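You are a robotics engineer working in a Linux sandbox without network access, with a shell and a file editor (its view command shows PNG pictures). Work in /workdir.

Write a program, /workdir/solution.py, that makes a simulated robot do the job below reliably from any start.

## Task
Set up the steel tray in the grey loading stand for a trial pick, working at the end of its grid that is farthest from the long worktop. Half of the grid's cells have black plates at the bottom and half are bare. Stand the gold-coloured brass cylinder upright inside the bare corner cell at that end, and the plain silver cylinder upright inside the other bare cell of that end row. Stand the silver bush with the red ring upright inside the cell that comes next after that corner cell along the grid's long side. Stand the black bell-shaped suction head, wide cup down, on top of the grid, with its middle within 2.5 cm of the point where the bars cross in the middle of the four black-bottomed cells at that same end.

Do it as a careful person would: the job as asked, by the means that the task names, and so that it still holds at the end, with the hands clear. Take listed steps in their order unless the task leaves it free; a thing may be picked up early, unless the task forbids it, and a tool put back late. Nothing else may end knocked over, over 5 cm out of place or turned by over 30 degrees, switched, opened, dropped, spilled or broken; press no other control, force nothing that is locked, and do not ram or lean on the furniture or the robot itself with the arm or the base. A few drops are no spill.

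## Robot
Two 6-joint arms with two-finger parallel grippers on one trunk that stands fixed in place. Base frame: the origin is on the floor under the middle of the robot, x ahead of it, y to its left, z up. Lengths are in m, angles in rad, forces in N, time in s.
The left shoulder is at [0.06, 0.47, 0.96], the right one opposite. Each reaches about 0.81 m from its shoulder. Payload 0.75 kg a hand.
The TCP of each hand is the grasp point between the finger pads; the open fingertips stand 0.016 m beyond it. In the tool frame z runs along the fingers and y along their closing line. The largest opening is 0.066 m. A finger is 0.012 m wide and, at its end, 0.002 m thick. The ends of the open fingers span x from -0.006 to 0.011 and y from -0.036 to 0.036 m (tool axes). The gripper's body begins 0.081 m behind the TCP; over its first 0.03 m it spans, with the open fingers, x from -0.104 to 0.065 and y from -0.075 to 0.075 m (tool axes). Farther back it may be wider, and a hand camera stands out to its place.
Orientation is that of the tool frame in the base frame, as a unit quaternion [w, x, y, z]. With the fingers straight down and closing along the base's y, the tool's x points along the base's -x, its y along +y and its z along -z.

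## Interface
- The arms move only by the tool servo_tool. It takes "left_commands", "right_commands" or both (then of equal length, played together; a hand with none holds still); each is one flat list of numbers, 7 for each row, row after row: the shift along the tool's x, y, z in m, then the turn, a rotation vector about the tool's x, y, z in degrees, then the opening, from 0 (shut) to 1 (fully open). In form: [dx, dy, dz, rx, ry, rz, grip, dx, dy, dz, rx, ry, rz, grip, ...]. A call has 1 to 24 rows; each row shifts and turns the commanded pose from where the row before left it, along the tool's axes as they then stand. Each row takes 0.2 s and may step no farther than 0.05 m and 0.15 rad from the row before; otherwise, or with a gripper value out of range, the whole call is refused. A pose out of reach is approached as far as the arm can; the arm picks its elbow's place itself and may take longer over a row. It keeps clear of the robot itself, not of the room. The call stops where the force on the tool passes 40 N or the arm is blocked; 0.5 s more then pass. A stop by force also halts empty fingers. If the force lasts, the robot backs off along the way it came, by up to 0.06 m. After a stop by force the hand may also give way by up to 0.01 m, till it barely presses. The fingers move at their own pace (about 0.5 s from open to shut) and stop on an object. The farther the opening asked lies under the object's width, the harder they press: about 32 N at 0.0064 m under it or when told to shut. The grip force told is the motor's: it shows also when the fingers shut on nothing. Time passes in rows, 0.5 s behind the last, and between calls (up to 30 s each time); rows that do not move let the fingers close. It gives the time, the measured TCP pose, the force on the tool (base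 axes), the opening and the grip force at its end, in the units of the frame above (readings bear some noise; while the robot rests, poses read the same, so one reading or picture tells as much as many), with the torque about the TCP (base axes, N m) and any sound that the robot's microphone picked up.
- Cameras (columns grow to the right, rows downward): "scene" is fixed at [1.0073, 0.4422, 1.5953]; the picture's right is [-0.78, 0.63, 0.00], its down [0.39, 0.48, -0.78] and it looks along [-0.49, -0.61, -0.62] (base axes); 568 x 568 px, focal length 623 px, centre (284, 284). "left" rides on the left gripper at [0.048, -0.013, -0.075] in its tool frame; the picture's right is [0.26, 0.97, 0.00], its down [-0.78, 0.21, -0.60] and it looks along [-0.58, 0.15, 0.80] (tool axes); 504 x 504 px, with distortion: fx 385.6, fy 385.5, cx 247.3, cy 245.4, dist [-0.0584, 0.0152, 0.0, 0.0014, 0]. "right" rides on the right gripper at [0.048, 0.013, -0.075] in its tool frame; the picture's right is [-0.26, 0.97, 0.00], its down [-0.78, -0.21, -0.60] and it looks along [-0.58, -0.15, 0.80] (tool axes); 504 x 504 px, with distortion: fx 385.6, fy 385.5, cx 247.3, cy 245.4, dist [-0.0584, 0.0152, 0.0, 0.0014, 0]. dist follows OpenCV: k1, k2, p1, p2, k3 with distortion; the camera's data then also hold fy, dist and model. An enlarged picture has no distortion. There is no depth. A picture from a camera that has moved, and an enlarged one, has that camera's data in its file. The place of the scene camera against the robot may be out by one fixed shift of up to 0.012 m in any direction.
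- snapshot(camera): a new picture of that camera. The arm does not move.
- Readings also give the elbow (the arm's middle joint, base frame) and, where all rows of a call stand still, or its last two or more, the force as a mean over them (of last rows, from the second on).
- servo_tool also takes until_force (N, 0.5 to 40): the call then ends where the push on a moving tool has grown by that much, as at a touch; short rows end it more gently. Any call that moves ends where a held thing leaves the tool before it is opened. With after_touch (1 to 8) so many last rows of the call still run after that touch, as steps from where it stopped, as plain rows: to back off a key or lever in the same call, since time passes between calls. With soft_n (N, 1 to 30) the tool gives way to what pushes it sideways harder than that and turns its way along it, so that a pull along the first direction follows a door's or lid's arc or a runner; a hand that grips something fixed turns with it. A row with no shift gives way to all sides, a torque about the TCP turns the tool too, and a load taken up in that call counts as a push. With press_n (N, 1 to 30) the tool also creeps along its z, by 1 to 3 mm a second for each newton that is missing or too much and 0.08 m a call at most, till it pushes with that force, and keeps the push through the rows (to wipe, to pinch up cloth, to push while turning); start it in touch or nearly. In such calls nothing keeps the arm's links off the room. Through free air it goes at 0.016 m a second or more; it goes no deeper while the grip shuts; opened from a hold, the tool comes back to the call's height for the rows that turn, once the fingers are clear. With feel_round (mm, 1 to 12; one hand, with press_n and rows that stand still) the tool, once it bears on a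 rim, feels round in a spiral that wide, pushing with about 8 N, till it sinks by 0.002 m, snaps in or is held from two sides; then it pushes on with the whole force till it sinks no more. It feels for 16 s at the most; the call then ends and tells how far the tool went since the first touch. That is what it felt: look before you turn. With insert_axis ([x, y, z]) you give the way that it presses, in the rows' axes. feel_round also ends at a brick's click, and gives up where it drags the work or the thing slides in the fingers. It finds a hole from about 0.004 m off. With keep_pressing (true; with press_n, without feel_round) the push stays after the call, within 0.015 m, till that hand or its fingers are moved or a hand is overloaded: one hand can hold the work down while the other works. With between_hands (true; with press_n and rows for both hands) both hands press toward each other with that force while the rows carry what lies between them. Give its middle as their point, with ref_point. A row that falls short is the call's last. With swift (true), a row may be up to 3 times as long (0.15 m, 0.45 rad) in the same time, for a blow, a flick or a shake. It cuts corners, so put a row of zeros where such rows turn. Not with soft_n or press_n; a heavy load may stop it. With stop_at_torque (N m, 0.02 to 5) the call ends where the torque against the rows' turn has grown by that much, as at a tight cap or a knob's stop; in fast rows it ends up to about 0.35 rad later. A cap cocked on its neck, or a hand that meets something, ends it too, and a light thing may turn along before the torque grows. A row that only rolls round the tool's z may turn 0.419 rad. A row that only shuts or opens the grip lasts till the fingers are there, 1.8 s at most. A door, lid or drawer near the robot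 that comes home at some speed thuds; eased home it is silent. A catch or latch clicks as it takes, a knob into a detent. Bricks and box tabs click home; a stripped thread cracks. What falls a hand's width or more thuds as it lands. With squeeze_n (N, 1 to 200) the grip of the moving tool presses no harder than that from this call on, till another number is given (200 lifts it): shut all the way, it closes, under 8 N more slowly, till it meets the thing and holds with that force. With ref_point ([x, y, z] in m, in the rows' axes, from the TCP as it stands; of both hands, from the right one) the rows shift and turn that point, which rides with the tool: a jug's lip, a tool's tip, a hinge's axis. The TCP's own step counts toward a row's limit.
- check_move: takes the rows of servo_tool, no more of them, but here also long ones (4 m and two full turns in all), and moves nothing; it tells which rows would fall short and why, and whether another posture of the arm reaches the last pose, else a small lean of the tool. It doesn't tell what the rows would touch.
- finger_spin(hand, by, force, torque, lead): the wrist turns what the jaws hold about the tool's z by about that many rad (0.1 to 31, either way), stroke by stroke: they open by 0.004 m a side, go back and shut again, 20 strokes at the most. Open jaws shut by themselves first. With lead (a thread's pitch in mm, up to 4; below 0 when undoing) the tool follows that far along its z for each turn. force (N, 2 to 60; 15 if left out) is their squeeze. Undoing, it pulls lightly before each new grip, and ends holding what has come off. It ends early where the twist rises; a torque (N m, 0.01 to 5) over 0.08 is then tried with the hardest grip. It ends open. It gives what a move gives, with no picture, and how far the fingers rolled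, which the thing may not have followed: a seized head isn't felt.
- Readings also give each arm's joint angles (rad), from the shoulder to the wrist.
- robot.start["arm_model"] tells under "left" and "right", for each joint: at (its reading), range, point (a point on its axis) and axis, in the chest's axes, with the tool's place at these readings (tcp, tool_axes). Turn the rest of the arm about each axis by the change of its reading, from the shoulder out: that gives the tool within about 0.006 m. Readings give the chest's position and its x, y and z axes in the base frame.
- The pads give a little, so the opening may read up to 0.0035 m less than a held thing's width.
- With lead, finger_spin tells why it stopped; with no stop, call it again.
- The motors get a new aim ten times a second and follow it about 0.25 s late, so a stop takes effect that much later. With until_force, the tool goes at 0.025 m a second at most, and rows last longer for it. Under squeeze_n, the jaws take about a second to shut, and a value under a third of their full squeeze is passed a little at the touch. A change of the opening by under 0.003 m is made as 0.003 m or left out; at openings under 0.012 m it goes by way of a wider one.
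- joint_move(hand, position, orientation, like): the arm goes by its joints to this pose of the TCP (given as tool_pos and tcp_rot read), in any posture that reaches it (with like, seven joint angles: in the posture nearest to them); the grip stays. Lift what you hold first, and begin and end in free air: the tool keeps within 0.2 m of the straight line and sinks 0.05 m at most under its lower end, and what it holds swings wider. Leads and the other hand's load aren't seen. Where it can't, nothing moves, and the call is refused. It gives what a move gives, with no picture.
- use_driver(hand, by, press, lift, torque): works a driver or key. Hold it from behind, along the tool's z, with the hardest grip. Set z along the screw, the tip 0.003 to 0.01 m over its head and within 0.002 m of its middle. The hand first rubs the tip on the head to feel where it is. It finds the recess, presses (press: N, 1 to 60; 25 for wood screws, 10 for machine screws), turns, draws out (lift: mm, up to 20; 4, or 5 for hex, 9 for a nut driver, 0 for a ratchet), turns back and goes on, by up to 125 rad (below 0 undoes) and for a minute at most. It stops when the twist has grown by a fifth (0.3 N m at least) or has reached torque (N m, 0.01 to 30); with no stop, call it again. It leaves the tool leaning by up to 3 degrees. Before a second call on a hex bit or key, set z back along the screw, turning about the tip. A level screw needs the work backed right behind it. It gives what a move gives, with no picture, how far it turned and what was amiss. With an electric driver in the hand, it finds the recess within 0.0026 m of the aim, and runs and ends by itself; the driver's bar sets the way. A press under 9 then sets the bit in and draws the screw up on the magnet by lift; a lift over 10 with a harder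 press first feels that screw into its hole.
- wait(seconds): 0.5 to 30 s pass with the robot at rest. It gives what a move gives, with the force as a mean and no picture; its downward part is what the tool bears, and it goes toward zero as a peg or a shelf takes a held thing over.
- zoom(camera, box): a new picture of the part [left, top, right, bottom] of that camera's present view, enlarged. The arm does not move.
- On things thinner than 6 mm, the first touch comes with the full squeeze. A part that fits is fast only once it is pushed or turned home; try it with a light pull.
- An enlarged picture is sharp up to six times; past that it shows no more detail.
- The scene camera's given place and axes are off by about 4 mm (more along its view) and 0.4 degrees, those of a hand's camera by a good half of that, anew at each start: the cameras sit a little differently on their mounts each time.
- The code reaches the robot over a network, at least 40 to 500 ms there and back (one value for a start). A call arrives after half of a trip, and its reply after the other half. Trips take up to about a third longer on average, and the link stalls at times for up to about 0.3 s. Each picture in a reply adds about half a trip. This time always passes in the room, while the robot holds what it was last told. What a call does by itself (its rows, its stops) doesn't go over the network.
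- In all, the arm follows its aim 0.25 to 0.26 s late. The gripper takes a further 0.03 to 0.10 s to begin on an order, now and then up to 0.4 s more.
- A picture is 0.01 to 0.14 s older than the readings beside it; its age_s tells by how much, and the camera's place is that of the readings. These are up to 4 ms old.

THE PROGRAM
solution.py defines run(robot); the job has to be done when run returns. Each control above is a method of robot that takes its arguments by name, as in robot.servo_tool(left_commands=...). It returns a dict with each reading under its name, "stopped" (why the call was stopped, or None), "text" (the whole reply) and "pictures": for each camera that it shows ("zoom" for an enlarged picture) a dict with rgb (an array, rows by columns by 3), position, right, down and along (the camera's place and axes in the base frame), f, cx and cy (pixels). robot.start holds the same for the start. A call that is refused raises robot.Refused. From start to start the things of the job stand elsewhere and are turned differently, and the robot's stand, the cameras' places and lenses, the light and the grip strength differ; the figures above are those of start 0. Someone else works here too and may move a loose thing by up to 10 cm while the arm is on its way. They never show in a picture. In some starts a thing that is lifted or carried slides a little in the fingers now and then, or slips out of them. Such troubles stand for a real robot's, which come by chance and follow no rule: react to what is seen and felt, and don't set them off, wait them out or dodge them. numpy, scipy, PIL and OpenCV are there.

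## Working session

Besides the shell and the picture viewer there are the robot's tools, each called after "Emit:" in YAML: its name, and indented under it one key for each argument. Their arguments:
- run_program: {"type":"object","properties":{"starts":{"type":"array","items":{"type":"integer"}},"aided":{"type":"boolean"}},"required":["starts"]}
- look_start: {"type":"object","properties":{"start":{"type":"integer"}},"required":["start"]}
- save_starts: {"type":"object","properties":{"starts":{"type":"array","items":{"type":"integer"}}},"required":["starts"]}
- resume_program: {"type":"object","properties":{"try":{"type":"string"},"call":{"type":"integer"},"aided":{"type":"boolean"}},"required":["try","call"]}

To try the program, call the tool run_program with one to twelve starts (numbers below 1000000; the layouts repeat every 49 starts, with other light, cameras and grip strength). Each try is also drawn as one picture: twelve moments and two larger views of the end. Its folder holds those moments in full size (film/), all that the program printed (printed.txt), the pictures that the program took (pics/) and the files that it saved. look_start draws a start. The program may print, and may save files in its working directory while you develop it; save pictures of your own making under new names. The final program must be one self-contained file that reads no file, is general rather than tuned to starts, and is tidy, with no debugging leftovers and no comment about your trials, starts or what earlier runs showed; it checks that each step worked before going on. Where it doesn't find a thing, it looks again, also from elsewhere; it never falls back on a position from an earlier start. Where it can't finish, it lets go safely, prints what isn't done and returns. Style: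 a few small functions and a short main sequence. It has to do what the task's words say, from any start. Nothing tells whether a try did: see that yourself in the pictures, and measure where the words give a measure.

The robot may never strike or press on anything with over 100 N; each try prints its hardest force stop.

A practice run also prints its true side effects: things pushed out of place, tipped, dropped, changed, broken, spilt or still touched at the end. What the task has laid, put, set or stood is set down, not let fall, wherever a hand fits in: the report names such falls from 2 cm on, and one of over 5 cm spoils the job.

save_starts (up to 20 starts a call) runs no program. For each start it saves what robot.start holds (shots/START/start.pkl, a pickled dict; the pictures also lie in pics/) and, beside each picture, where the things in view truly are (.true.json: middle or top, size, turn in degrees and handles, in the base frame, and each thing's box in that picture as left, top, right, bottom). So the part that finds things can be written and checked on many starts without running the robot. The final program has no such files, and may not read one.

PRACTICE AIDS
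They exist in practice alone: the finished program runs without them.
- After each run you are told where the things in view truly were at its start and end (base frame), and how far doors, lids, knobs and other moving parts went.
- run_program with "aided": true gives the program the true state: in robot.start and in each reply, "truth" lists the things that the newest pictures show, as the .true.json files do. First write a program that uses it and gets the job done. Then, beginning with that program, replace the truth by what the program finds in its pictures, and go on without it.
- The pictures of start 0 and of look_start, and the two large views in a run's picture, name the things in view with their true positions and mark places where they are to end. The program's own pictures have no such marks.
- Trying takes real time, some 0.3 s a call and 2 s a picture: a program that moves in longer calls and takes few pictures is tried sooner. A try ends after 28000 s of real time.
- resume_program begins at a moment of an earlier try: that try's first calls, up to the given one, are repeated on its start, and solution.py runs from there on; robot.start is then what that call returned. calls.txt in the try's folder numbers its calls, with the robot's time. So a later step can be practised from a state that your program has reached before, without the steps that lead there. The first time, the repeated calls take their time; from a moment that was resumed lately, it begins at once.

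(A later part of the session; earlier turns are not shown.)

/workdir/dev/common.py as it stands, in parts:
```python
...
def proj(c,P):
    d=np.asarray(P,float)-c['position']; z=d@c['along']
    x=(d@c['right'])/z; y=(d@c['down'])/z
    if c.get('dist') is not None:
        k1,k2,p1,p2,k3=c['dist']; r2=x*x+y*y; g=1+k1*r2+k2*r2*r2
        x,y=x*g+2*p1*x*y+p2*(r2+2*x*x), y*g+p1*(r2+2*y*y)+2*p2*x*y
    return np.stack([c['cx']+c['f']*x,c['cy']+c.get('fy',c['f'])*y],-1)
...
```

View /workdir/view/a.png

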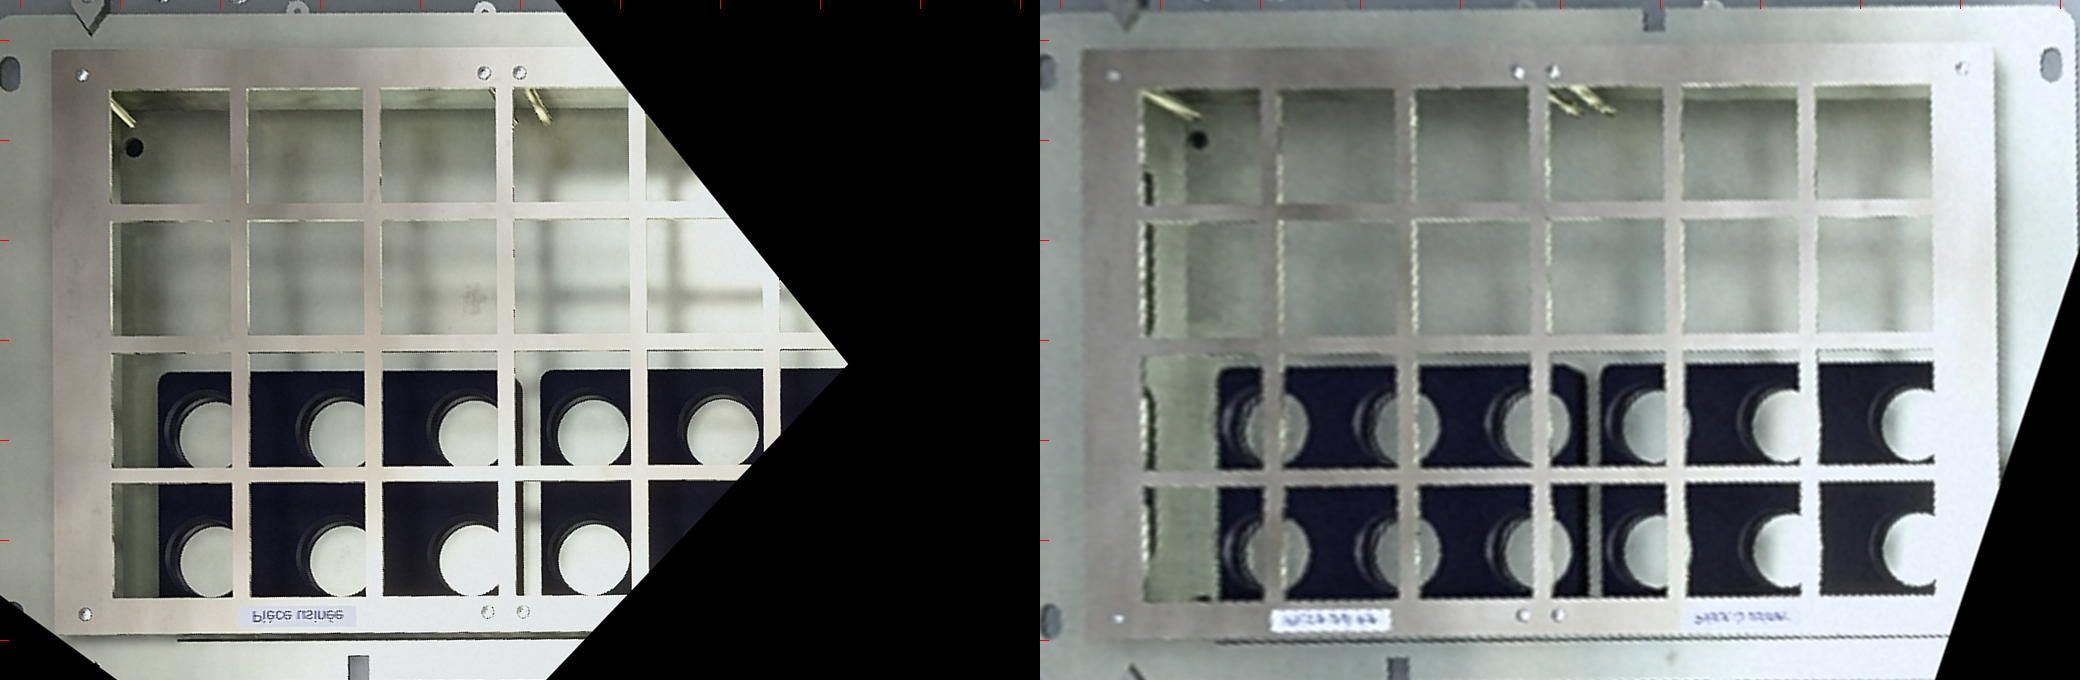

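```bash
cd /workdir; cat > solution.py <<'E'
import numpy as np, pickle
from scipy.spatial.transform import Rotation as Rot
UP=np.array([0,0,1.])
def lean(az,tilt):
    return Rot.from_euler('z',az).as_matrix()@Rot.from_euler('y',np.pi-tilt).as_matrix()
def proj(c,P):
    d=np.asarray(P)-c['position']; z=d@c['along']
    return np.array([c['cx']+c['f']*(d@c['right'])/z,c['cy']+c['f']*(d@c['down'])/z])
class Arm:
    def __init__(s,robot,side):
        s.robot,s.side=robot,side; s.read(robot.start); s.aim,s.aim_R=s.p.copy(),s.R.copy(); s.grip=1
        s.shoulder=np.array(robot.start['chest position'])+robot.start['arm_model'][side]['point'][1]
    def read(s,r):
        h=s.side; q=r[h+'_tcp_rot']; s.p=np.array(r[h+'_tool_pos']); s.R=Rot.from_quat([q[1],q[2],q[3],q[0]]).as_matrix()
        s.width=r[h+'_gripper_width']; s.force=np.array(r[h+'_contact_force']); s.last=r
    def move(s,p,R=None,grip=None,step=0.03):
        R=s.aim_R if R is None else R
        if grip is not None: s.grip=grip
        p=np.array(p,float); w=Rot.from_matrix(s.aim_R.T@R).as_rotvec()
        n=int(max(1,np.ceil(np.linalg.norm(p-s.aim)/step),np.ceil(np.linalg.norm(w)/0.12)))
        rows=[]; Ri=s.aim_R
        for i in range(n):
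            rows.append([*(Ri.T@(p-s.aim)/n),*np.degrees(w/n),s.grip]); Ri=Ri@Rot.from_rotvec(w/n).as_matrix()
        for i in range(0,n,24):
            r=s.robot.servo_tool(**{s.side+'_commands':np.ravel(rows[i:i+24]).tolist()}); s.read(r)
            if r['stopped']:
                print('STOP',r['time'],r['stopped'],s.p,p,s.width); print(r['text'][:300]); s.aim,s.aim_R=s.p.copy(),s.R.copy(); return False
        s.aim,s.aim_R=p,R
        return True
    def reach(s,p,step=0.015,tol=0.0015,n=2):
        for i in range(n+1):
            e=p-s.p
            if np.linalg.norm(e)<tol: break
            if not s.move(s.aim+e,step=step): return False
        return True
    def az(s,p): return np.arctan2(p[1]-s.shoulder[1],p[0]-s.shoulder[0])
    def tilt_for(s,*pts):
        for t in np.radians(np.arange(20,46,1)):
            if all(np.linalg.norm(p-0.2*lean(s.az(p),t)[:,2]-s.shoulder)<0.592 for p in pts): break
        return t
def run(robot):
    LOG=[]
    try: main(robot,LOG)
    finally: pickle.dump(LOG,open('log.pkl','wb'))
def main(robot,LOG):
    s=robot.start; T={t['name']:t for t in s['truth']}; sc=s['pictures']['scene']
    LOG.append(('start',s))
    A={h:Arm(robot,h) for h in ('left','right')}
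    def note(tag,r):
        for t in r['truth']:
            o=T.get(t['name'])
            if o and t['name']=='steel cell grid' and np.abs(np.subtract(o['centre'],t['centre'])).max()>0.0011: print('GRID moved',tag,t['centre'])
            T[t['name']]=t
        r['T']=dict(T); LOG.append((tag,r))
    def snap(a,tag,n):
        r=dict(a.last,**robot.snapshot(camera=a.side)); r['aim']=a.aim; note(n+'|'+tag,r)
        print(n[:5],tag,'t',a.last['time'],'tcp',a.p,'obj-tcp',((np.array(T[n]['centre'])-a.p)*1000).round(1),'tilt',T[n]['tilt'],'w',a.width,a.force,'' if any(t['name']==n for t in r['truth']) else 'unseen')
    def zoom(P,half,tag):
        u=proj(sc,P); half=half*sc['f']/np.linalg.norm(P-sc['position'])
        u=np.clip(u,half,568-half)
        note(tag,robot.zoom(camera='scene',box=[int(u[0]-half),int(u[1]-half),int(u[0]+half),int(u[1]+half)]))
    def park(a):
        p=np.array([0.27,0.42*np.sign(a.shoulder[1]),1.08]); a.move(p,lean(a.az(p),0.2),1,0.04)
    park(A['left'])
    g=np.array(T['steel cell grid']['centre']); g[2]=0.795
    zoom(g+[-0.06,0,0.04],0.2,'|grid')
    zoom(g+[-0.2,-0.25,0.09],0.25,'|rimR')
    zoom(g+[-0.2,0.27,0.09],0.18,'|rimL')
    jobs=[('right','brass blank',g+[-0.166,-0.096,0],0.052,0.03),('right','aluminium blank',g+[-0.166,-0.031,0],0.052,0.03),('right','red-ringed short bush',g+[-0.099,-0.096,0],0.055,0.029),('left','suction head',g+[-0.133,0.068,0.045],0.048,0.03)]
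    for h,n,goal,hz,mid in jobs:
        a=A[h]
        for attempt in range(3):
            c=np.array(T[n]['centre']); foot=c-[0,0,mid]
            if T[n]['tilt']>20 or abs(foot[2]-0.86)>0.01: print('LOST',n,T[n]); break
            tilt=a.tilt_for(foot+[0,0,hz+0.03],np.array([goal[0],goal[1],0.87+hz]))
            R=lean(a.az(c),tilt); out=np.array([np.cos(a.az(c)),np.sin(a.az(c)),0])
            print('==',n,'tilt',np.degrees(tilt).round())
            tcp=foot+[0,0,hz]-out*(0.004 if h=='right' else 0)
            far=tcp-out*0.045+UP*0.045
            a.move([far[0],far[1],1.01],R,1 if h=='left' else 0.88)
            a.move(far-UP*0.006,step=0.02)
            snap(a,'far',n)
            if np.linalg.norm(np.array(T[n]['centre'])-c)>0.004: print('MOVED',n,c,T[n]['centre']); a.move(a.aim+UP*0.06); zoom(c,0.15,n+'|moved'); continue
            a.reach(tcp-out*0.02+UP*0.024,n=0)
            snap(a,'mid',n)
            if np.linalg.norm(np.array(T[n]['centre'])-c)>0.004: print('MOVED',n,c,T[n]['centre']); a.move(a.aim+UP*0.08); zoom(c,0.15,n+'|moved'); continue
            a.reach(tcp,0.01)
            a.move(a.aim,grip=0)
            snap(a,'shut',n)
            others=[np.array(T[m]['centre']) for m in ('brass blank','aluminium blank','red-ringed short bush') if m!=n and T[m]['centre'][2]>0.87]
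            R2=lean(a.az(goal),tilt); out2=np.array([np.cos(a.az(goal)),np.sin(a.az(goal)),0])
            tcp2=goal+[0,0,hz]-out2*(0.004 if h=='right' else 0)
            path=np.linspace(foot,goal,30)[:,:2]
            tight=any(np.linalg.norm(path-o[:2],axis=1).min()<0.06 for o in others)
            zc=foot[2]+hz+(0.08 if tight else 0.022)
            ok=a.move([a.aim[0],a.aim[1],zc+0.014],step=0.012)
            snap(a,'lifted',n)
            if ok and a.width>0.015:
                hov=np.array([tcp2[0],tcp2[1],0.84+hz+0.015])
                ok=a.move([hov[0],hov[1],zc+0.012],R2,step=0.02)
                snap(a,'over',n)
            if ok and a.width>0.015:
                ok=a.reach(hov,n=1)
                snap(a,'hover',n)
            if ok and a.width>0.015:
                e=goal+[0,0,mid]-np.array(T[n]['centre'])
                want=a.p+e
                if h=='right': ok=a.reach(np.array([want[0],want[1],a.p[2]-0.008]),n=0)
                ok=ok and a.reach(want+UP*0.006,0.008,n=0)
                lag0=a.p[2]-a.aim[2]; tr=[]
                for k in range(8):
                    if not ok: break
                    ok=a.move(a.aim-UP*0.004); tr.append(((a.p-want)*1000).round(1).tolist()+[round(1000*(a.p[2]-a.aim[2]),1),float(a.force[2])])
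                    if a.p[2]-a.aim[2]>lag0+0.0045: break
                print('  lag0',round(lag0*1000,1),tr[-3:])
            if not ok or a.width<0.015:
                print('SLIP',n); a.move(a.aim+UP*0.06,grip=1); park(a); note(n+'|slip',robot.snapshot(camera='scene')); zoom(np.array(T[n]['centre']),0.15,n+'|slipz'); print(T[n]); continue
            a.move([a.aim[0],a.aim[1],a.p[2]-0.002])
            a.move(a.aim,grip=min(1,(a.width+0.009)/0.066))
            a.move(a.aim+UP*0.05,step=0.01)
            a.move(a.aim+UP*0.01-out2*0.05,grip=1)
            snap(a,'left',n)
            print('  RESULT',n,((np.array(T[n]['centre'])-goal-[0,0,mid])*1000).round(1),T[n]['tilt'])
            a.move([a.aim[0]-out2[0]*0.03,a.aim[1]-out2[1]*0.03,1.02])
            break
        if n.startswith('red') or h=='left': park(a)
    zoom(g+[-0.13,0,0.04],0.15,'|end')
E
```

```text
(no output)
```

Emit:
run_program:
  starts: [3,5,9,12,22,35]
  aided: true

```text
start 3: the program ran to its end; ended at 101 s after 103 calls; force stops 1, the hardest at 40 N; side effects: none; picture: runs/007_start3/film.png
truly, at the start (base frame, m): red-ringed short bush middle [0.5, -0.239, 0.889], turned -87.0 degrees; second outer open grid cell top [0.649, -0.098, 0.795], turned 90.0 degrees; aluminium blank middle [0.573, -0.281, 0.89], turned -129.0 degrees; first inner open grid cell top [0.582, -0.033, 0.795], turned 90.0 degrees; brass blank middle [0.433, -0.262, 0.89], turned 25.0 degrees; first outer open grid cell top [0.582, -0.098, 0.795], turned 90.0 degrees; suction head middle [0.519, 0.257, 0.89], turned 4.0 degrees; steel cell grid middle [0.748, -0.002, 0.817], turned 90.0 degrees; vent button middle [0.519, 0.257, 0.922], slid to -0.0 (shut 0.0, open 0.003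)
truly, at the end (base frame, m): red-ringed short bush middle [0.653, -0.096, 0.824], turned -86.0 degrees; second outer open grid cell top [0.649, -0.098, 0.795], turned 90.0 degrees; aluminium blank middle [0.579, -0.18, 0.861], turned -126.0 degrees; first inner open grid cell top [0.582, -0.033, 0.795], turned 90.0 degrees; brass blank middle [0.595, -0.106, 0.825], turned 86.0 degrees; first outer open grid cell top [0.582, -0.098, 0.795], turned 90.0 degrees; suction head middle [0.622, 0.061, 0.87], turned -12.0 degrees; steel cell grid middle [0.748, -0.003, 0.817], turned 90.0 degrees
truly, parts that move: vent button slides from 0 (shut) to 3 (open) mm: -0 at the start, -0 to -0 on the way, -0 at the end; sliding carrier plate slides from 0 (shut) to 240 (open) mm: 0 at the start, 0 to 0 on the way, 0 at the end
inium blank', 'centre': [0.579, -0.18, 0.861], 'size': [0.035, 0.035, 0.06], 'yaw': -126.0, 'tilt': 7, 'foot_top_z': [0.828, 0.894]}
LOST aluminium blank {'name': 'aluminium blank', 'centre': [0.579, -0.18, 0.861], 'size': [0.035, 0.035, 0.06], 'yaw': -126.0, 'tilt': 7, 'foot_top_z': [0.828, 0.894]}
== red-ringed short bush tilt 37.0
red-r far t 41.4 tcp [ 0.4583 -0.2621  0.9649] obj-tcp [ 41.7  23.1 -75.9] tilt 0 w 0.0576 [2.4 0.6 6. ] 
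red-r mid t 42.7 tcp [ 0.4743 -0.2523  0.9322] obj-tcp [ 25.7  13.3 -43.2] tilt 0 w 0.0576 [-11.1  -6.3   0.9] 
red-r shut t 47.1 tcp [ 0.4986 -0.2394  0.9163] obj-tcp [  4.4  -4.6 -27.3] tilt 0 w 0.0336 [ 0.3 -0.8  3. ] 
red-r lifted t 48.6 tcp [ 0.4931 -0.242   0.9365] obj-tcp [  3.9  -5.  -27.5] tilt 1 w 0.0336 [  0.7   0.  -10.8] 
red-r over t 51.6 tcp [ 0.6445 -0.1008  0.9532] obj-tcp [  5.5  -4.2 -27.2] tilt 1 w 0.0336 [-28.7 -17.5  -6.5] 
red-r hover t 53.6 tcp [ 0.6456 -0.1002  0.8989] obj-tcp [  5.4  -4.8 -27.9] tilt 1 w 0.0336 [13.1  8.3  3.2] 
  lag0 7.6 [[3.2, 2.4, 2.7, np.float64(9.3), 3.9], [3.0, 2.3, -1.2, np.float64(9.4), 5.3], [3.9, 2.6, -1.5, np.float64(13.1), 7.8]]
GRID moved red-ringed short bush|left [0.748, -0.003, 0.817]
red-r left t 63.9 tcp [ 0.601  -0.1199  0.8931] obj-tcp [ 52.   23.9 -69.1] tilt 0 w 0.0658 [21.5 13.  -2.3] 
  RESULT red-ringed short bush [ 4.  2. -0.] 0
== suction head tilt 33.0
sucti far t 72.3 tcp [0.4794 0.2778 0.9504] obj-tcp [102.6 -10.8 -60.4] tilt 0 w 0.066 [ 1.2 -0.5  6.5] 
MOVED suction head [0.519 0.257 0.89 ] [0.582, 0.267, 0.89]
== suction head tilt 33.0
sucti far t 76.4 tcp [0.573  0.2889 0.9468] obj-tcp [ 41.  -16.9 -56.8] tilt 0 w 0.066 [ 3.  -0.7  5.9] 
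sucti mid t 77.5 tcp [0.5921 0.2799 0.928 ] obj-tcp [ 21.9  -7.9 -38. ] tilt 0 w 0.066 [-16.2   6.1  -0.7] 
sucti shut t 80.4 tcp [0.615  0.2703 0.9077] obj-tcp [ -1.    2.7 -17.7] tilt 1 w 0.0509 [0.5 0.4 6. ] 
sucti lifted t 81.7 tcp [0.6126 0.2705 0.9162] obj-tcp [  0.4   2.5 -17.2] tilt 2 w 0.0509 [-3.9  1.6 -8.9] 
sucti over t 85.1 tcp [0.6155 0.068  0.9334] obj-tcp [ -4.5  10.  -12.4] tilt 13 w 0.0485 [10.2 -6.6  3. ] 
sucti hover t 87.1 tcp [0.6143 0.0662 0.9053] obj-tcp [ -3.3   8.8 -11.3] tilt 13 w 0.0485 [-20.9  15.4  -5.2] 
  lag0 -5.7 [[1.6, -0.8, 7.1, np.float64(-4.4), 3.8], [1.8, -1.0, 4.5, np.float64(-3.0), 10.2], [2.6, -1.3, 4.4, np.float64(0.9), 12.6]]
sucti left t 96.7 tcp [0.5787 0.0857 0.9131] obj-tcp [ 43.3 -24.7 -43.1] tilt 0 w 0.066 [ 21.5 -16.9  -0.7] 
  RESULT suction head [ 7. -5. -0.] 0

start 5: the program ran to its end; ended at 123 s after 116 calls; force stops 0; side effects: none; picture: runs/007_start5/film.png
truly, at the start (base frame, m): red-ringed short bush middle [0.498, -0.204, 0.889], turned 114.0 degrees; second outer open grid cell top [0.599, -0.048, 0.795], turned 90.0 degrees; aluminium blank middle [0.672, -0.218, 0.89], turned -152.0 degrees; first inner open grid cell top [0.532, 0.017, 0.795], turned 90.0 degrees; brass blank middle [0.412, -0.212, 0.89], turned 7.0 degrees; first outer open grid cell top [0.532, -0.048, 0.795], turned 90.0 degrees; suction head middle [0.558, 0.336, 0.89], turned -120.0 degrees; steel cell grid middle [0.698, 0.048, 0.817], turned 90.0 degrees; vent button middle [0.558, 0.336, 0.922], slid to -0.0 (shut 0.0, open 0.003); black nest plate middle [0.599, 0.113, 0.8], turned 90.0 degrees
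truly, at the end (base frame, m): red-ringed short bush middle [0.601, -0.047, 0.824], turned 121.0 degrees; second outer open grid cell top [0.599, -0.048, 0.795], turned 90.0 degrees; aluminium blank middle [0.536, 0.019, 0.825], turned -127.0 degrees; brass blank middle [0.535, -0.049, 0.825], turned 15.0 degrees; first outer open grid cell top [0.532, -0.048, 0.795], turned 90.0 degrees; suction head middle [0.566, 0.115, 0.87], turned -139.0 degrees; steel cell grid middle [0.697, 0.048, 0.817], turned 90.0 degrees
truly, parts that move: vent button slides from 0 (shut) to 3 (open) mm: -0 at the start, -0 to -0 on the way, -0 at the end; sliding carrier plate slides from 0 (shut) to 240 (open) mm: 0 at the start, 0 to 0 on the way, 0 at the end
4   8.1 -21.8] tilt 2 w 0.0345 [-19.5  -7.1  -7.6] 
alumi over t 43.8 tcp [0.5317 0.0129 0.9456] obj-tcp [  0.3   7.1 -25.6] tilt 4 w 0.0342 [-20.1 -22.   -5.1] 
alumi hover t 46.4 tcp [0.5267 0.0127 0.9002] obj-tcp [ -0.7   7.3 -25.2] tilt 5 w 0.0342 [-9.7 -9.5 -8.4] 
  lag0 2.5 [[2.4, 1.7, 1.8, np.float64(2.7), 2.8], [3.4, 2.7, 1.8, np.float64(6.7), 6.0], [4.3, 3.6, 1.7, np.float64(10.6), 6.9]]
alumi left t 60.5 tcp [ 0.5011 -0.0254  0.8884] obj-tcp [ 34.9  44.4 -63.4] tilt 0 w 0.066 [19.9 19.7 -1.7] 
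  RESULT aluminium blank [ 4.  2. -0.] 0
== red-ringed short bush tilt 33.0
red-r far t 65.5 tcp [ 0.4573 -0.2278  0.9626] obj-tcp [ 40.7  23.8 -73.6] tilt 0 w 0.058 [1.2 1.4 7.4] 
red-r mid t 67.0 tcp [ 0.472  -0.2187  0.9315] obj-tcp [ 26.   14.7 -42.5] tilt 0 w 0.058 [-12.9  -6.9   0.2] 
red-r shut t 70.3 tcp [ 0.4971 -0.2053  0.9162] obj-tcp [ -3.1   9.3 -26.2] tilt 3 w 0.0251 [-14.1  -7.   -0.1] 
red-r lifted t 72.0 tcp [ 0.4951 -0.2078  0.9292] obj-tcp [ -3.1   7.8 -26.2] tilt 5 w 0.0251 [ -0.9   0.2 -11.3] 
red-r over t 74.9 tcp [ 0.5961 -0.0531  0.9463] obj-tcp [ -1.1   7.1 -28.3] tilt 4 w 0.0251 [-26.3 -20.9  -5.6] 
red-r hover t 77.4 tcp [ 0.5952 -0.0507  0.9003] obj-tcp [ -2.2   7.7 -29.3] tilt 5 w 0.0251 [14.   9.6  3.4] 
  lag0 3.1 [[0.6, 1.3, 3.7, np.float64(3.5), 5.1], [0.7, 1.3, 0.4, np.float64(4.2), 4.7], [1.9, 2.3, 0.2, np.float64(8.0), 7.6]]
red-r left t 87.8 tcp [ 0.562  -0.088   0.8882] obj-tcp [ 39.   41.  -64.2] tilt 0 w 0.066 [22.2 15.1 -2.3] 
  RESULT red-ringed short bush [ 2.  1. -0.] 0
== suction head tilt 20.0
sucti far t 96.4 tcp [0.5153 0.348  0.9527] obj-tcp [ 42.7 -12.  -62.7] tilt 0 w 0.066 [ 3.2 -0.1  5.7] 
sucti mid t 97.9 tcp [0.5342 0.3424 0.9265] obj-tcp [ 23.8  -6.4 -36.5] tilt 0 w 0.066 [-14.5   3.4  -0.3] 
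sucti shut t 102.9 tcp [0.5591 0.3336 0.9082] obj-tcp [ -0.1   4.4 -17.2] tilt 2 w 0.0525 [-9.5  0.9  1.2] 
sucti lifted t 104.3 tcp [0.557  0.3355 0.9206] obj-tcp [ -1.    3.5 -16.6] tilt 3 w 0.0525 [ -0.7   0.1 -10.8] 
sucti over t 107.6 tcp [0.5645 0.1182 0.9396] obj-tcp [  0.5   3.8 -21.6] tilt 3 w 0.0537 [-23.3  16.3  -6.4] 
sucti hover t 110.0 tcp [0.5656 0.1147 0.9021] obj-tcp [  1.4   5.3 -22.1] tilt 3 w 0.0537 [ 5.5 -2.8  6. ] 
  lag0 3.6 [[-0.2, -0.3, 4.0, np.float64(4.7), 5.0], [0.0, -0.3, 0.7, np.float64(5.4), 7.2], [0.7, -1.1, 0.5, np.float64(9.2), 8.0]]
sucti left t 118.5 tcp [0.5232 0.1384 0.9322] obj-tcp [ 42.8 -23.4 -62.2] tilt 0 w 0.0657 [ 19.7 -13.6   1.2] 
  RESULT suction head [ 1. -1. -0.] 0

start 9: the program ran to its end; ended at 99 s after 103 calls; force stops 2, the hardest at 40 N; side effects: brass was dropped, not set down; picture: runs/007_start9/film.png
truly, at the start (base frame, m): red-ringed short bush middle [0.498, -0.243, 0.889], turned 151.0 degrees; second outer open grid cell top [0.649, -0.098, 0.795], turned 90.0 degrees; aluminium blank middle [0.662, -0.299, 0.89], turned -143.0 degrees; first inner open grid cell top [0.582, -0.033, 0.795], turned 90.0 degrees; brass blank middle [0.433, -0.295, 0.89], turned -117.0 degrees; first outer open grid cell top [0.582, -0.098, 0.795], turned 90.0 degrees; suction head middle [0.562, 0.258, 0.89], turned -148.0 degrees; steel cell grid middle [0.748, -0.001, 0.817], turned 90.0 degrees; vent button middle [0.562, 0.258, 0.922], slid to -0.0 (shut 0.0, open 0.003)
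truly, at the end (base frame, m): red-ringed short bush middle [0.659, -0.093, 0.824], turned 159.0 degrees; second outer open grid cell top [0.648, -0.1, 0.795], turned 90.0 degrees; aluminium blank middle [0.588, -0.029, 0.825], turned -117.0 degrees; first inner open grid cell top [0.58, -0.035, 0.795], turned 90.0 degrees; brass blank middle [0.567, -0.115, 0.825], turned -102.0 degrees; first outer open grid cell top [0.581, -0.1, 0.795], turned 90.0 degrees; suction head middle [0.617, 0.066, 0.87], turned -161.0 degrees; steel cell grid middle [0.744, -0.006, 0.817], turned 90.0 degrees
truly, parts that move: vent button slides from 0 (shut) to 3 (open) mm: -0 at the start, -0 to -0 on the way, -0 at the end; sliding carrier plate slides from 0 (shut) to 240 (open) mm: 0 at the start, 0 to 0.1 on the way, 0.1 at the end
 red-ringed short bush tilt 37.0
red-r far t 49.1 tcp [ 0.4937 -0.2946  0.9322] obj-tcp [ 46.3  17.6 -43.2] tilt 0 w 0.0581 [1.6 0.2 7.2] 
red-r mid t 50.2 tcp [ 0.5142 -0.2864  0.9341] obj-tcp [ 25.8   9.4 -45.1] tilt 0 w 0.0581 [-12.7  -3.7  -1.2] 
red-r shut t 53.8 tcp [ 0.5385 -0.2786  0.9155] obj-tcp [  0.5   4.6 -26.5] tilt 0 w 0.0251 [-10.7  -4.3   0.1] 
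red-r lifted t 54.7 tcp [ 0.5379 -0.2789  0.9158] obj-tcp [  0.1   4.9 -26.8] tilt 1 w 0.0251 [-6.7 -3.  -5.6] 
red-r over t 57.5 tcp [ 0.6438 -0.1034  0.9222] obj-tcp [  0.2   6.4 -27.2] tilt 1 w 0.0251 [-24.3 -15.2  -2.9] 
red-r hover t 58.4 tcp [ 0.6448 -0.0989  0.9092] obj-tcp [ -0.8   5.9 -27.2] tilt 1 w 0.0251 [-22.  -15.1  -0.9] 
  lag0 -21.3 [[3.4, 0.0, -0.3, np.float64(-21.9), 4.0], [4.4, 0.2, -0.7, np.float64(-18.3), 5.3], [5.3, 0.8, -1.0, np.float64(-14.6), 7.3]]
STOP 66.4 stopped in row 1 (right hand): the force on the tool passed its limit at 40 N (the readings are from after the stop); the commanded pose is now the measured one [ 0.6596 -0.1005  0.8471] [ 0.65464264 -0.1028823   0.8482    ] 0.0337
time: 66.4
left_tool_pos: [0.27, 0.4211, 1.0782]
left_tcp_rot: [0.094, 0.112, 0.989, -0.021]
left_contact_force: [-0.1, -0.2, -1.0]
left_mean force: [-0.22, 0.49, 0.26]
left_wrist_torque: [0.01, -0.01, 0.07]
left_gripper_width: 0.066
left_grip_force: 0.1
left_joint angles: [0.206, -0.6, 0.0, 2.061, 
red-r left t 69.2 tcp [ 0.6164 -0.1266  0.8916] obj-tcp [ 42.6  33.6 -67.6] tilt 0 w 0.066 [20.3 12.5 -4. ] 
  RESULT red-ringed short bush [10.  4. -0.] 0
== suction head tilt 33.0
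sucti far t 77.3 tcp [0.5221 0.2773 0.9505] obj-tcp [ 39.9 -19.3 -60.5] tilt 0 w 0.066 [1.1 0.7 6.1] 
sucti mid t 78.6 tcp [0.5387 0.266  0.9254] obj-tcp [ 23.3  -8.  -35.4] tilt 0 w 0.066 [-12.    5.8   0.7] 
sucti shut t 81.5 tcp [0.5628 0.2573 0.9081] obj-tcp [ -0.8  -0.3 -18.1] tilt 0 w 0.0525 [-8.5  3.2  5.9] 
sucti lifted t 82.8 tcp [0.5612 0.2584 0.9157] obj-tcp [ -0.2  -0.4 -17.7] tilt 2 w 0.0525 [  1.1  -0.8 -10.7] 
sucti over t 85.4 tcp [0.6155 0.0699 0.936 ] obj-tcp [  1.5   0.1 -18. ] tilt 4 w 0.0525 [-25.   18.5  -4.6] 
sucti hover t 87.4 tcp [0.6146 0.0671 0.8945] obj-tcp [  1.4  -0.1 -18.5] tilt 3 w 0.0525 [12.6 -7.4  2.6] 
  lag0 -11.6 [[0.9, -0.5, 4.0, np.float64(-9.6), 2.3], [0.8, -0.6, 0.9, np.float64(-8.7), 4.9], [2.3, -1.7, -0.0, np.float64(-5.6), 6.1]]
sucti left t 94.7 tcp [0.574  0.0957 0.9211] obj-tcp [ 43.  -29.7 -51.1] tilt 0 w 0.066 [ 21.1 -15.1  -1.1] 
  RESULT suction head [ 2. -1. -0.] 0

start 12: the program ran to its end; ended at 153 s after 123 calls; force stops 0; side effects: none; picture: runs/007_start12/film.png
truly, at the start (base frame, m): red-ringed short bush middle [0.486, -0.249, 0.889], turned 91.0 degrees; second outer open grid cell top [0.599, -0.098, 0.795], turned 90.0 degrees; aluminium blank middle [0.658, -0.262, 0.89], turned 102.0 degrees; brass blank middle [0.39, -0.284, 0.89], turned 57.0 degrees; first outer open grid cell top [0.532, -0.098, 0.795], turned 90.0 degrees; suction head middle [0.479, 0.284, 0.89], turned -166.0 degrees; steel cell grid middle [0.698, -0.002, 0.817], turned 90.0 degrees; vent button middle [0.479, 0.284, 0.922], slid to -0.0 (shut 0.0, open 0.003); black nest plate middle [0.599, 0.063, 0.8], turned 90.0 degrees
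truly, at the end (base frame, m): red-ringed short bush middle [0.6, -0.097, 0.824], turned 98.0 degrees; second outer open grid cell top [0.599, -0.098, 0.795], turned 90.0 degrees; aluminium blank middle [0.533, -0.032, 0.825], turned 124.0 degrees; first inner open grid cell top [0.532, -0.033, 0.795], turned 90.0 degrees; brass blank middle [0.534, -0.099, 0.825], turned 76.0 degrees; first outer open grid cell top [0.532, -0.098, 0.795], turned 90.0 degrees; suction head middle [0.567, 0.066, 0.87], turned 179.0 degrees; steel cell grid middle [0.696, -0.005, 0.817], turned 90.0 degrees
truly, parts that move: vent button slides from 0 (shut) to 3 (open) mm: -0 at the start, -0 to -0 on the way, -0 at the end; sliding carrier plate slides from 0 (shut) to 240 (open) mm: 0 at the start, 0 to 0 on the way, 0 at the end
.0344 [-27.8 -10.1  -7.6] 
alumi over t 61.5 tcp [ 0.5283 -0.0379  0.9432] obj-tcp [  0.7  -0.1 -21.2] tilt 1 w 0.0344 [-26.4 -25.3  -7.6] 
alumi hover t 64.5 tcp [ 0.5289 -0.0351  0.8972] obj-tcp [  2.1   0.1 -21.2] tilt 2 w 0.0344 [11.9 10.7  3.2] 
  lag0 5.3 [[-0.4, 0.6, 1.0, np.float64(4.8), 4.2], [0.8, 1.7, 0.2, np.float64(8.0), 10.2], [1.3, 2.2, 0.2, np.float64(12.0), 12.3]]
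alumi left t 77.7 tcp [ 0.4933 -0.0655  0.8835] obj-tcp [ 39.7  33.5 -58.5] tilt 0 w 0.0661 [19.2 19.3 -2.1] 
  RESULT aluminium blank [ 1.  1. -0.] 0
== red-ringed short bush tilt 25.0
red-r far t 83.5 tcp [ 0.4435 -0.2696  0.9621] obj-tcp [ 42.5  20.6 -73.1] tilt 0 w 0.058 [2.  2.2 7. ] 
red-r mid t 85.4 tcp [ 0.4606 -0.2622  0.9312] obj-tcp [ 25.4  13.2 -42.2] tilt 0 w 0.058 [-12.9  -6.2  -0.2] 
red-r shut t 88.6 tcp [ 0.4851 -0.2501  0.9169] obj-tcp [  2.9  -1.9 -27.9] tilt 2 w 0.0252 [-13.8  -5.9  -0.8] 
red-r lifted t 90.7 tcp [ 0.4837 -0.2505  0.9329] obj-tcp [  1.3  -0.5 -26.9] tilt 4 w 0.0252 [ -1.   -1.4 -11.5] 
red-r over t 94.0 tcp [ 0.5984 -0.105   0.9472] obj-tcp [  1.6   0.  -27.2] tilt 3 w 0.0252 [-28.1 -19.1  -6.5] 
red-r hover t 97.0 tcp [ 0.5931 -0.0979  0.9047] obj-tcp [  1.9  -1.1 -27.7] tilt 3 w 0.0252 [10.3  7.5  4.7] 
  lag0 5.3 [[2.0, 0.7, 1.2, np.float64(5.1), 5.7], [2.8, 1.2, -0.1, np.float64(7.8), 7.2], [4.2, 2.0, -0.1, np.float64(11.8), 8.6]]
red-r left t 111.1 tcp [ 0.5607 -0.1231  0.8907] obj-tcp [ 39.3  26.1 -66.7] tilt 0 w 0.0661 [22.3 16.3 -0.9] 
  RESULT red-ringed short bush [ 1.  1. -0.] 0
== suction head tilt 22.0
sucti far t 120.2 tcp [0.4384 0.3009 0.9542] obj-tcp [ 40.6 -16.9 -64.2] tilt 0 w 0.0661 [ 1.9 -0.2  7. ] 
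sucti mid t 122.1 tcp [0.4559 0.2922 0.9256] obj-tcp [ 23.1  -8.2 -35.6] tilt 0 w 0.0661 [-12.3   5.2   0.5] 
sucti shut t 126.0 tcp [0.4811 0.2824 0.9085] obj-tcp [  1.9   6.6 -18.5] tilt 0 w 0.0524 [-9.7  3.   1.7] 
sucti lifted t 128.1 tcp [0.4797 0.2848 0.9267] obj-tcp [  0.3   5.2 -17.7] tilt 2 w 0.0524 [ -1.   -0.4 -10.2] 
sucti over t 131.8 tcp [0.5636 0.0666 0.9409] obj-tcp [  2.4   7.4 -16.9] tilt 0 w 0.0524 [-24.3  18.6  -7.2] 
sucti hover t 134.8 tcp [0.5631 0.0666 0.8907] obj-tcp [  2.9   8.4 -17.7] tilt 1 w 0.0524 [ 14.3 -11.3   2.4] 
  lag0 0.8 [[0.7, 1.0, -0.7, np.float64(-1.2), 6.7], [1.0, 0.7, -0.8, np.float64(2.7), 10.6], [2.0, -0.1, -0.7, np.float64(6.8), 11.3]]
sucti left t 147.2 tcp [0.5234 0.0889 0.926 ] obj-tcp [ 43.6 -22.9 -56. ] tilt 0 w 0.0661 [ 19.3 -16.3   1.3] 
  RESULT suction head [ 2.  0. -0.] 0

start 22: the program ran to its end; ended at 113 s after 101 calls; force stops 0; side effects: brass tipped; brass was dropped, not set down; picture: runs/007_start22/film.png
truly, at the start (base frame, m): red-ringed short bush middle [0.559, -0.247, 0.889], turned 73.0 degrees; aluminium blank middle [0.642, -0.242, 0.89], turned 151.0 degrees; first inner open grid cell top [0.532, -0.033, 0.795], turned 90.0 degrees; brass blank middle [0.343, -0.249, 0.89], turned 146.0 degrees; first outer open grid cell top [0.532, -0.098, 0.795], turned 90.0 degrees; suction head middle [0.402, 0.26, 0.89], turned -95.0 degrees; steel cell grid middle [0.698, -0.002, 0.817], turned 90.0 degrees; black nest plate middle [0.599, 0.063, 0.8], turned 90.0 degrees
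truly, at the end (base frame, m): red-ringed short bush middle [0.604, -0.096, 0.824], turned 75.0 degrees; aluminium blank middle [0.537, -0.03, 0.825], turned 173.0 degrees; first inner open grid cell top [0.532, -0.033, 0.795], turned 90.0 degrees; suction head middle [0.565, 0.064, 0.87], turned -100.0 degrees; steel cell grid middle [0.698, -0.002, 0.817], turned 90.0 degrees
truly, parts that move: vent button slides from 0 (shut) to 3 (open) mm: -0 at the start, -0 to -0 on the way, -0 at the end; sliding carrier plate slides from 0 (shut) to 240 (open) mm: 0.2 at the start, 0.2 to 0.2 on the way, 0.2 at the end

alumi lifted t 33.2 tcp [ 0.6381 -0.2422  0.9421] obj-tcp [  3.9  -2.8 -20.1] tilt 2 w 0.0344 [-21.9  -8.2  -7.2] 
alumi over t 36.6 tcp [ 0.5305 -0.0378  0.9459] obj-tcp [  4.5  -3.2 -20.9] tilt 1 w 0.0344 [-23.5 -22.4  -7.8] 
alumi hover t 39.1 tcp [ 0.5267 -0.0353  0.8986] obj-tcp [  4.3  -3.7 -20.6] tilt 1 w 0.0344 [13.8 13.   3.2] 
  lag0 5.4 [[3.3, 2.6, 4.4, np.float64(6.4), 4.5], [3.5, 2.9, 0.4, np.float64(6.4), 4.9], [4.3, 3.6, 0.4, np.float64(10.4), 6.6]]
alumi left t 50.8 tcp [ 0.4928 -0.0605  0.8887] obj-tcp [ 44.2  30.5 -63.7] tilt 0 w 0.0661 [17.3 17.5  0.4] 
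  RESULT aluminium blank [ 5.  3. -0.] 0
== red-ringed short bush tilt 25.0
red-r far t 55.9 tcp [ 0.5161 -0.2662  0.963 ] obj-tcp [ 42.9  19.2 -74. ] tilt 0 w 0.058 [1.9 1.6 7.8] 
red-r mid t 57.5 tcp [ 0.5316 -0.2593  0.9332] obj-tcp [ 27.4  12.3 -44.2] tilt 0 w 0.058 [-13.8  -7.2  -0.1] 
red-r shut t 61.0 tcp [ 0.5573 -0.2479  0.9158] obj-tcp [  4.7  -3.1 -25.8] tilt 3 w 0.0252 [-12.1  -6.    0.5] 
red-r lifted t 62.7 tcp [ 0.5554 -0.2483  0.9308] obj-tcp [  3.6  -2.7 -25.8] tilt 4 w 0.0252 [ -1.2   0.4 -10.3] 
red-r over t 65.3 tcp [ 0.596  -0.1019  0.9504] obj-tcp [  5.   -2.1 -26.4] tilt 3 w 0.0252 [-26.  -18.   -6.8] 
red-r hover t 67.8 tcp [ 0.5943 -0.1006  0.8992] obj-tcp [  4.7  -3.4 -27.2] tilt 3 w 0.0252 [14.2  8.6  2.7] 
  lag0 6.8 [[2.9, 4.0, -0.3, np.float64(6.5), 6.0], [3.4, 4.4, -0.4, np.float64(10.4), 7.3], [4.7, 5.8, -0.7, np.float64(14.1), 11.3]]
red-r left t 80.4 tcp [ 0.5534 -0.119   0.8943] obj-tcp [ 50.6  23.  -70.3] tilt 0 w 0.0661 [18.8 14.4  0.6] 
  RESULT red-ringed short bush [ 5.  2. -0.] 0
== suction head tilt 22.0
sucti far t 88.3 tcp [0.3645 0.2812 0.9502] obj-tcp [ 37.5 -21.2 -60.2] tilt 0 w 0.0661 [-0.2 -1.9  6.7] 
sucti mid t 89.7 tcp [0.3798 0.2736 0.9272] obj-tcp [ 22.2 -13.6 -37.2] tilt 0 w 0.0661 [-11.2   4.9  -0.4] 
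sucti shut t 93.1 tcp [0.4037 0.2607 0.9082] obj-tcp [ -1.7  -1.7 -18.2] tilt 1 w 0.052 [-7.5  5.3  2.8] 
sucti lifted t 94.7 tcp [0.4028 0.2608 0.9266] obj-tcp [ -0.8  -1.8 -17.6] tilt 2 w 0.052 [  1.8   0.8 -10.3] 
sucti over t 98.3 tcp [0.5631 0.0676 0.936 ] obj-tcp [ -0.1  -2.6 -19. ] tilt 4 w 0.052 [-23.2  19.5  -5.8] 
sucti hover t 100.8 tcp [0.564  0.0663 0.8906] obj-tcp [ -1.   -2.3 -19.6] tilt 3 w 0.052 [ 12.8 -11.1   2.6] 
  lag0 -17.9 [[-1.4, -1.1, 2.3, np.float64(-13.1), 2.7]]
sucti left t 108.3 tcp [0.5279 0.0981 0.9258] obj-tcp [ 37.1 -34.1 -55.8] tilt 0 w 0.0661 [ 21.5 -16.4   0.7] 
  RESULT suction head [ 0. -2. -0.] 0

start 35: the program ran to its end; ended at 127 s after 116 calls; force stops 0; side effects: none; picture: runs/007_start35/film.png
truly, at the start (base frame, m): red-ringed short bush middle [0.343, -0.174, 0.889], turned 48.0 degrees; second outer open grid cell top [0.599, -0.048, 0.795], turned 90.0 degrees; aluminium blank middle [0.662, -0.231, 0.89], turned 67.0 degrees; first inner open grid cell top [0.532, 0.017, 0.795], turned 90.0 degrees; brass blank middle [0.29, -0.112, 0.89], turned 144.0 degrees; first outer open grid cell top [0.532, -0.048, 0.795], turned 90.0 degrees; suction head middle [0.4, 0.303, 0.89], turned 94.0 degrees; steel cell grid middle [0.698, 0.048, 0.817], turned 90.0 degrees; vent button middle [0.4, 0.303, 0.922], slid to -0.0 (shut 0.0, open 0.003); black nest plate middle [0.599, 0.113, 0.8], turned 90.0 degrees
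truly, at the end (base frame, m): red-ringed short bush middle [0.603, -0.047, 0.824], turned 34.0 degrees; second outer open grid cell top [0.599, -0.048, 0.795], turned 90.0 degrees; aluminium blank middle [0.537, 0.021, 0.825], turned 90.0 degrees; first inner open grid cell top [0.532, 0.017, 0.795], turned 90.0 degrees; brass blank middle [0.533, -0.048, 0.825], turned 128.0 degrees; first outer open grid cell top [0.532, -0.048, 0.795], turned 90.0 degrees; suction head middle [0.567, 0.115, 0.87], turned 84.0 degrees; steel cell grid middle [0.696, 0.045, 0.817], turned 90.0 degrees
truly, parts that move: vent button slides from 0 (shut) to 3 (open) mm: -0 at the start, -0 to -0 on the way, -0 at the end; sliding carrier plate slides from 0 (shut) to 240 (open) mm: 0 at the start, 0 to 0 on the way, 0 at the end

alumi over t 47.6 tcp [0.5298 0.0128 0.9448] obj-tcp [  3.2   5.2 -15.8] tilt 1 w 0.034 [-24.8 -24.9  -7.8] 
alumi hover t 50.2 tcp [0.5275 0.012  0.8891] obj-tcp [  2.5   5.  -17.1] tilt 1 w 0.034 [17.4 18.3  1.8] 
  lag0 5.7 [[1.3, 3.1, 3.7, np.float64(6.7), 5.2], [2.1, 3.5, 3.0, np.float64(10.0), 5.4], [3.8, 3.6, 1.6, np.float64(12.6), 7.3]]
GRID moved aluminium blank|left [0.696, 0.045, 0.817]
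alumi left t 62.9 tcp [ 0.4936 -0.0217  0.8813] obj-tcp [ 43.4  42.7 -56.3] tilt 0 w 0.066 [18.5 17.8 -2.6] 
  RESULT aluminium blank [ 5.  4. -0.] 0
== red-ringed short bush tilt 33.0
red-r far t 68.5 tcp [ 0.3118 -0.208   0.9609] obj-tcp [ 31.2  34.  -71.9] tilt 0 w 0.0581 [2.2 0.1 7.7] 
red-r mid t 70.0 tcp [ 0.3218 -0.195   0.9325] obj-tcp [ 21.2  21.  -43.5] tilt 0 w 0.0581 [ -7.5 -10.9   0.7] 
red-r shut t 73.0 tcp [ 0.3406 -0.1751  0.915 ] obj-tcp [  0.4   3.1 -26. ] tilt 1 w 0.0248 [-9.3 -7.4  0.7] 
red-r lifted t 74.8 tcp [ 0.3405 -0.1763  0.9374] obj-tcp [  0.5   2.3 -26.4] tilt 2 w 0.0248 [  0.1   0.2 -12.3] 
red-r over t 78.7 tcp [ 0.5953 -0.0497  0.949 ] obj-tcp [  1.7   2.7 -26. ] tilt 2 w 0.0248 [-26.2 -20.7  -7.5] 
red-r hover t 81.2 tcp [ 0.5948 -0.0504  0.8999] obj-tcp [  0.2   2.4 -26.9] tilt 2 w 0.0248 [12.6 10.2  4.6] 
  lag0 5.6 [[3.9, 2.1, 0.3, np.float64(5.5), 6.0], [4.7, 2.7, -0.3, np.float64(8.9), 9.1], [5.8, 3.5, -0.4, np.float64(12.8), 10.2]]
red-r left t 94.0 tcp [ 0.5626 -0.0802  0.8916] obj-tcp [ 40.4  33.2 -67.6] tilt 0 w 0.066 [21.1 16.8 -0.9] 
  RESULT red-ringed short bush [ 4.  1. -0.] 0
== suction head tilt 20.0
sucti far t 101.9 tcp [0.3594 0.3223 0.9519] obj-tcp [ 40.6 -19.3 -61.9] tilt 0 w 0.066 [2.1 0.3 6.7] 
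sucti mid t 103.5 tcp [0.3778 0.3138 0.9279] obj-tcp [ 22.2 -10.8 -37.9] tilt 0 w 0.066 [-10.1   5.6   0.2] 
sucti shut t 106.8 tcp [0.4021 0.3004 0.9085] obj-tcp [ -0.1   1.6 -18.5] tilt 0 w 0.053 [-12.2   6.   -0.6] 
sucti lifted t 108.5 tcp [0.3996 0.3022 0.9324] obj-tcp [ -1.6   0.8 -17.4] tilt 2 w 0.053 [ -0.3  -0.7 -10.6] 
sucti over t 112.0 tcp [0.5621 0.1174 0.9408] obj-tcp [ -1.1   1.6 -16.8] tilt 1 w 0.053 [-21.2  16.2  -5.7] 
sucti hover t 114.4 tcp [0.5642 0.1158 0.8968] obj-tcp [ -1.2   3.2 -16.8] tilt 1 w 0.053 [ 8.9 -5.5  3.8] 
  lag0 -1.4 [[0.2, 0.8, 5.5, np.float64(1.6), 2.4], [0.0, 0.7, 0.8, np.float64(0.9), 0.1], [1.3, -0.1, 0.6, np.float64(4.7), 4.1]]
sucti left t 123.1 tcp [0.5286 0.1397 0.9306] obj-tcp [ 38.4 -24.7 -60.6] tilt 0 w 0.066 [ 19.9 -14.5   1.3] 
  RESULT suction head [ 2. -1. -0.] 0
```

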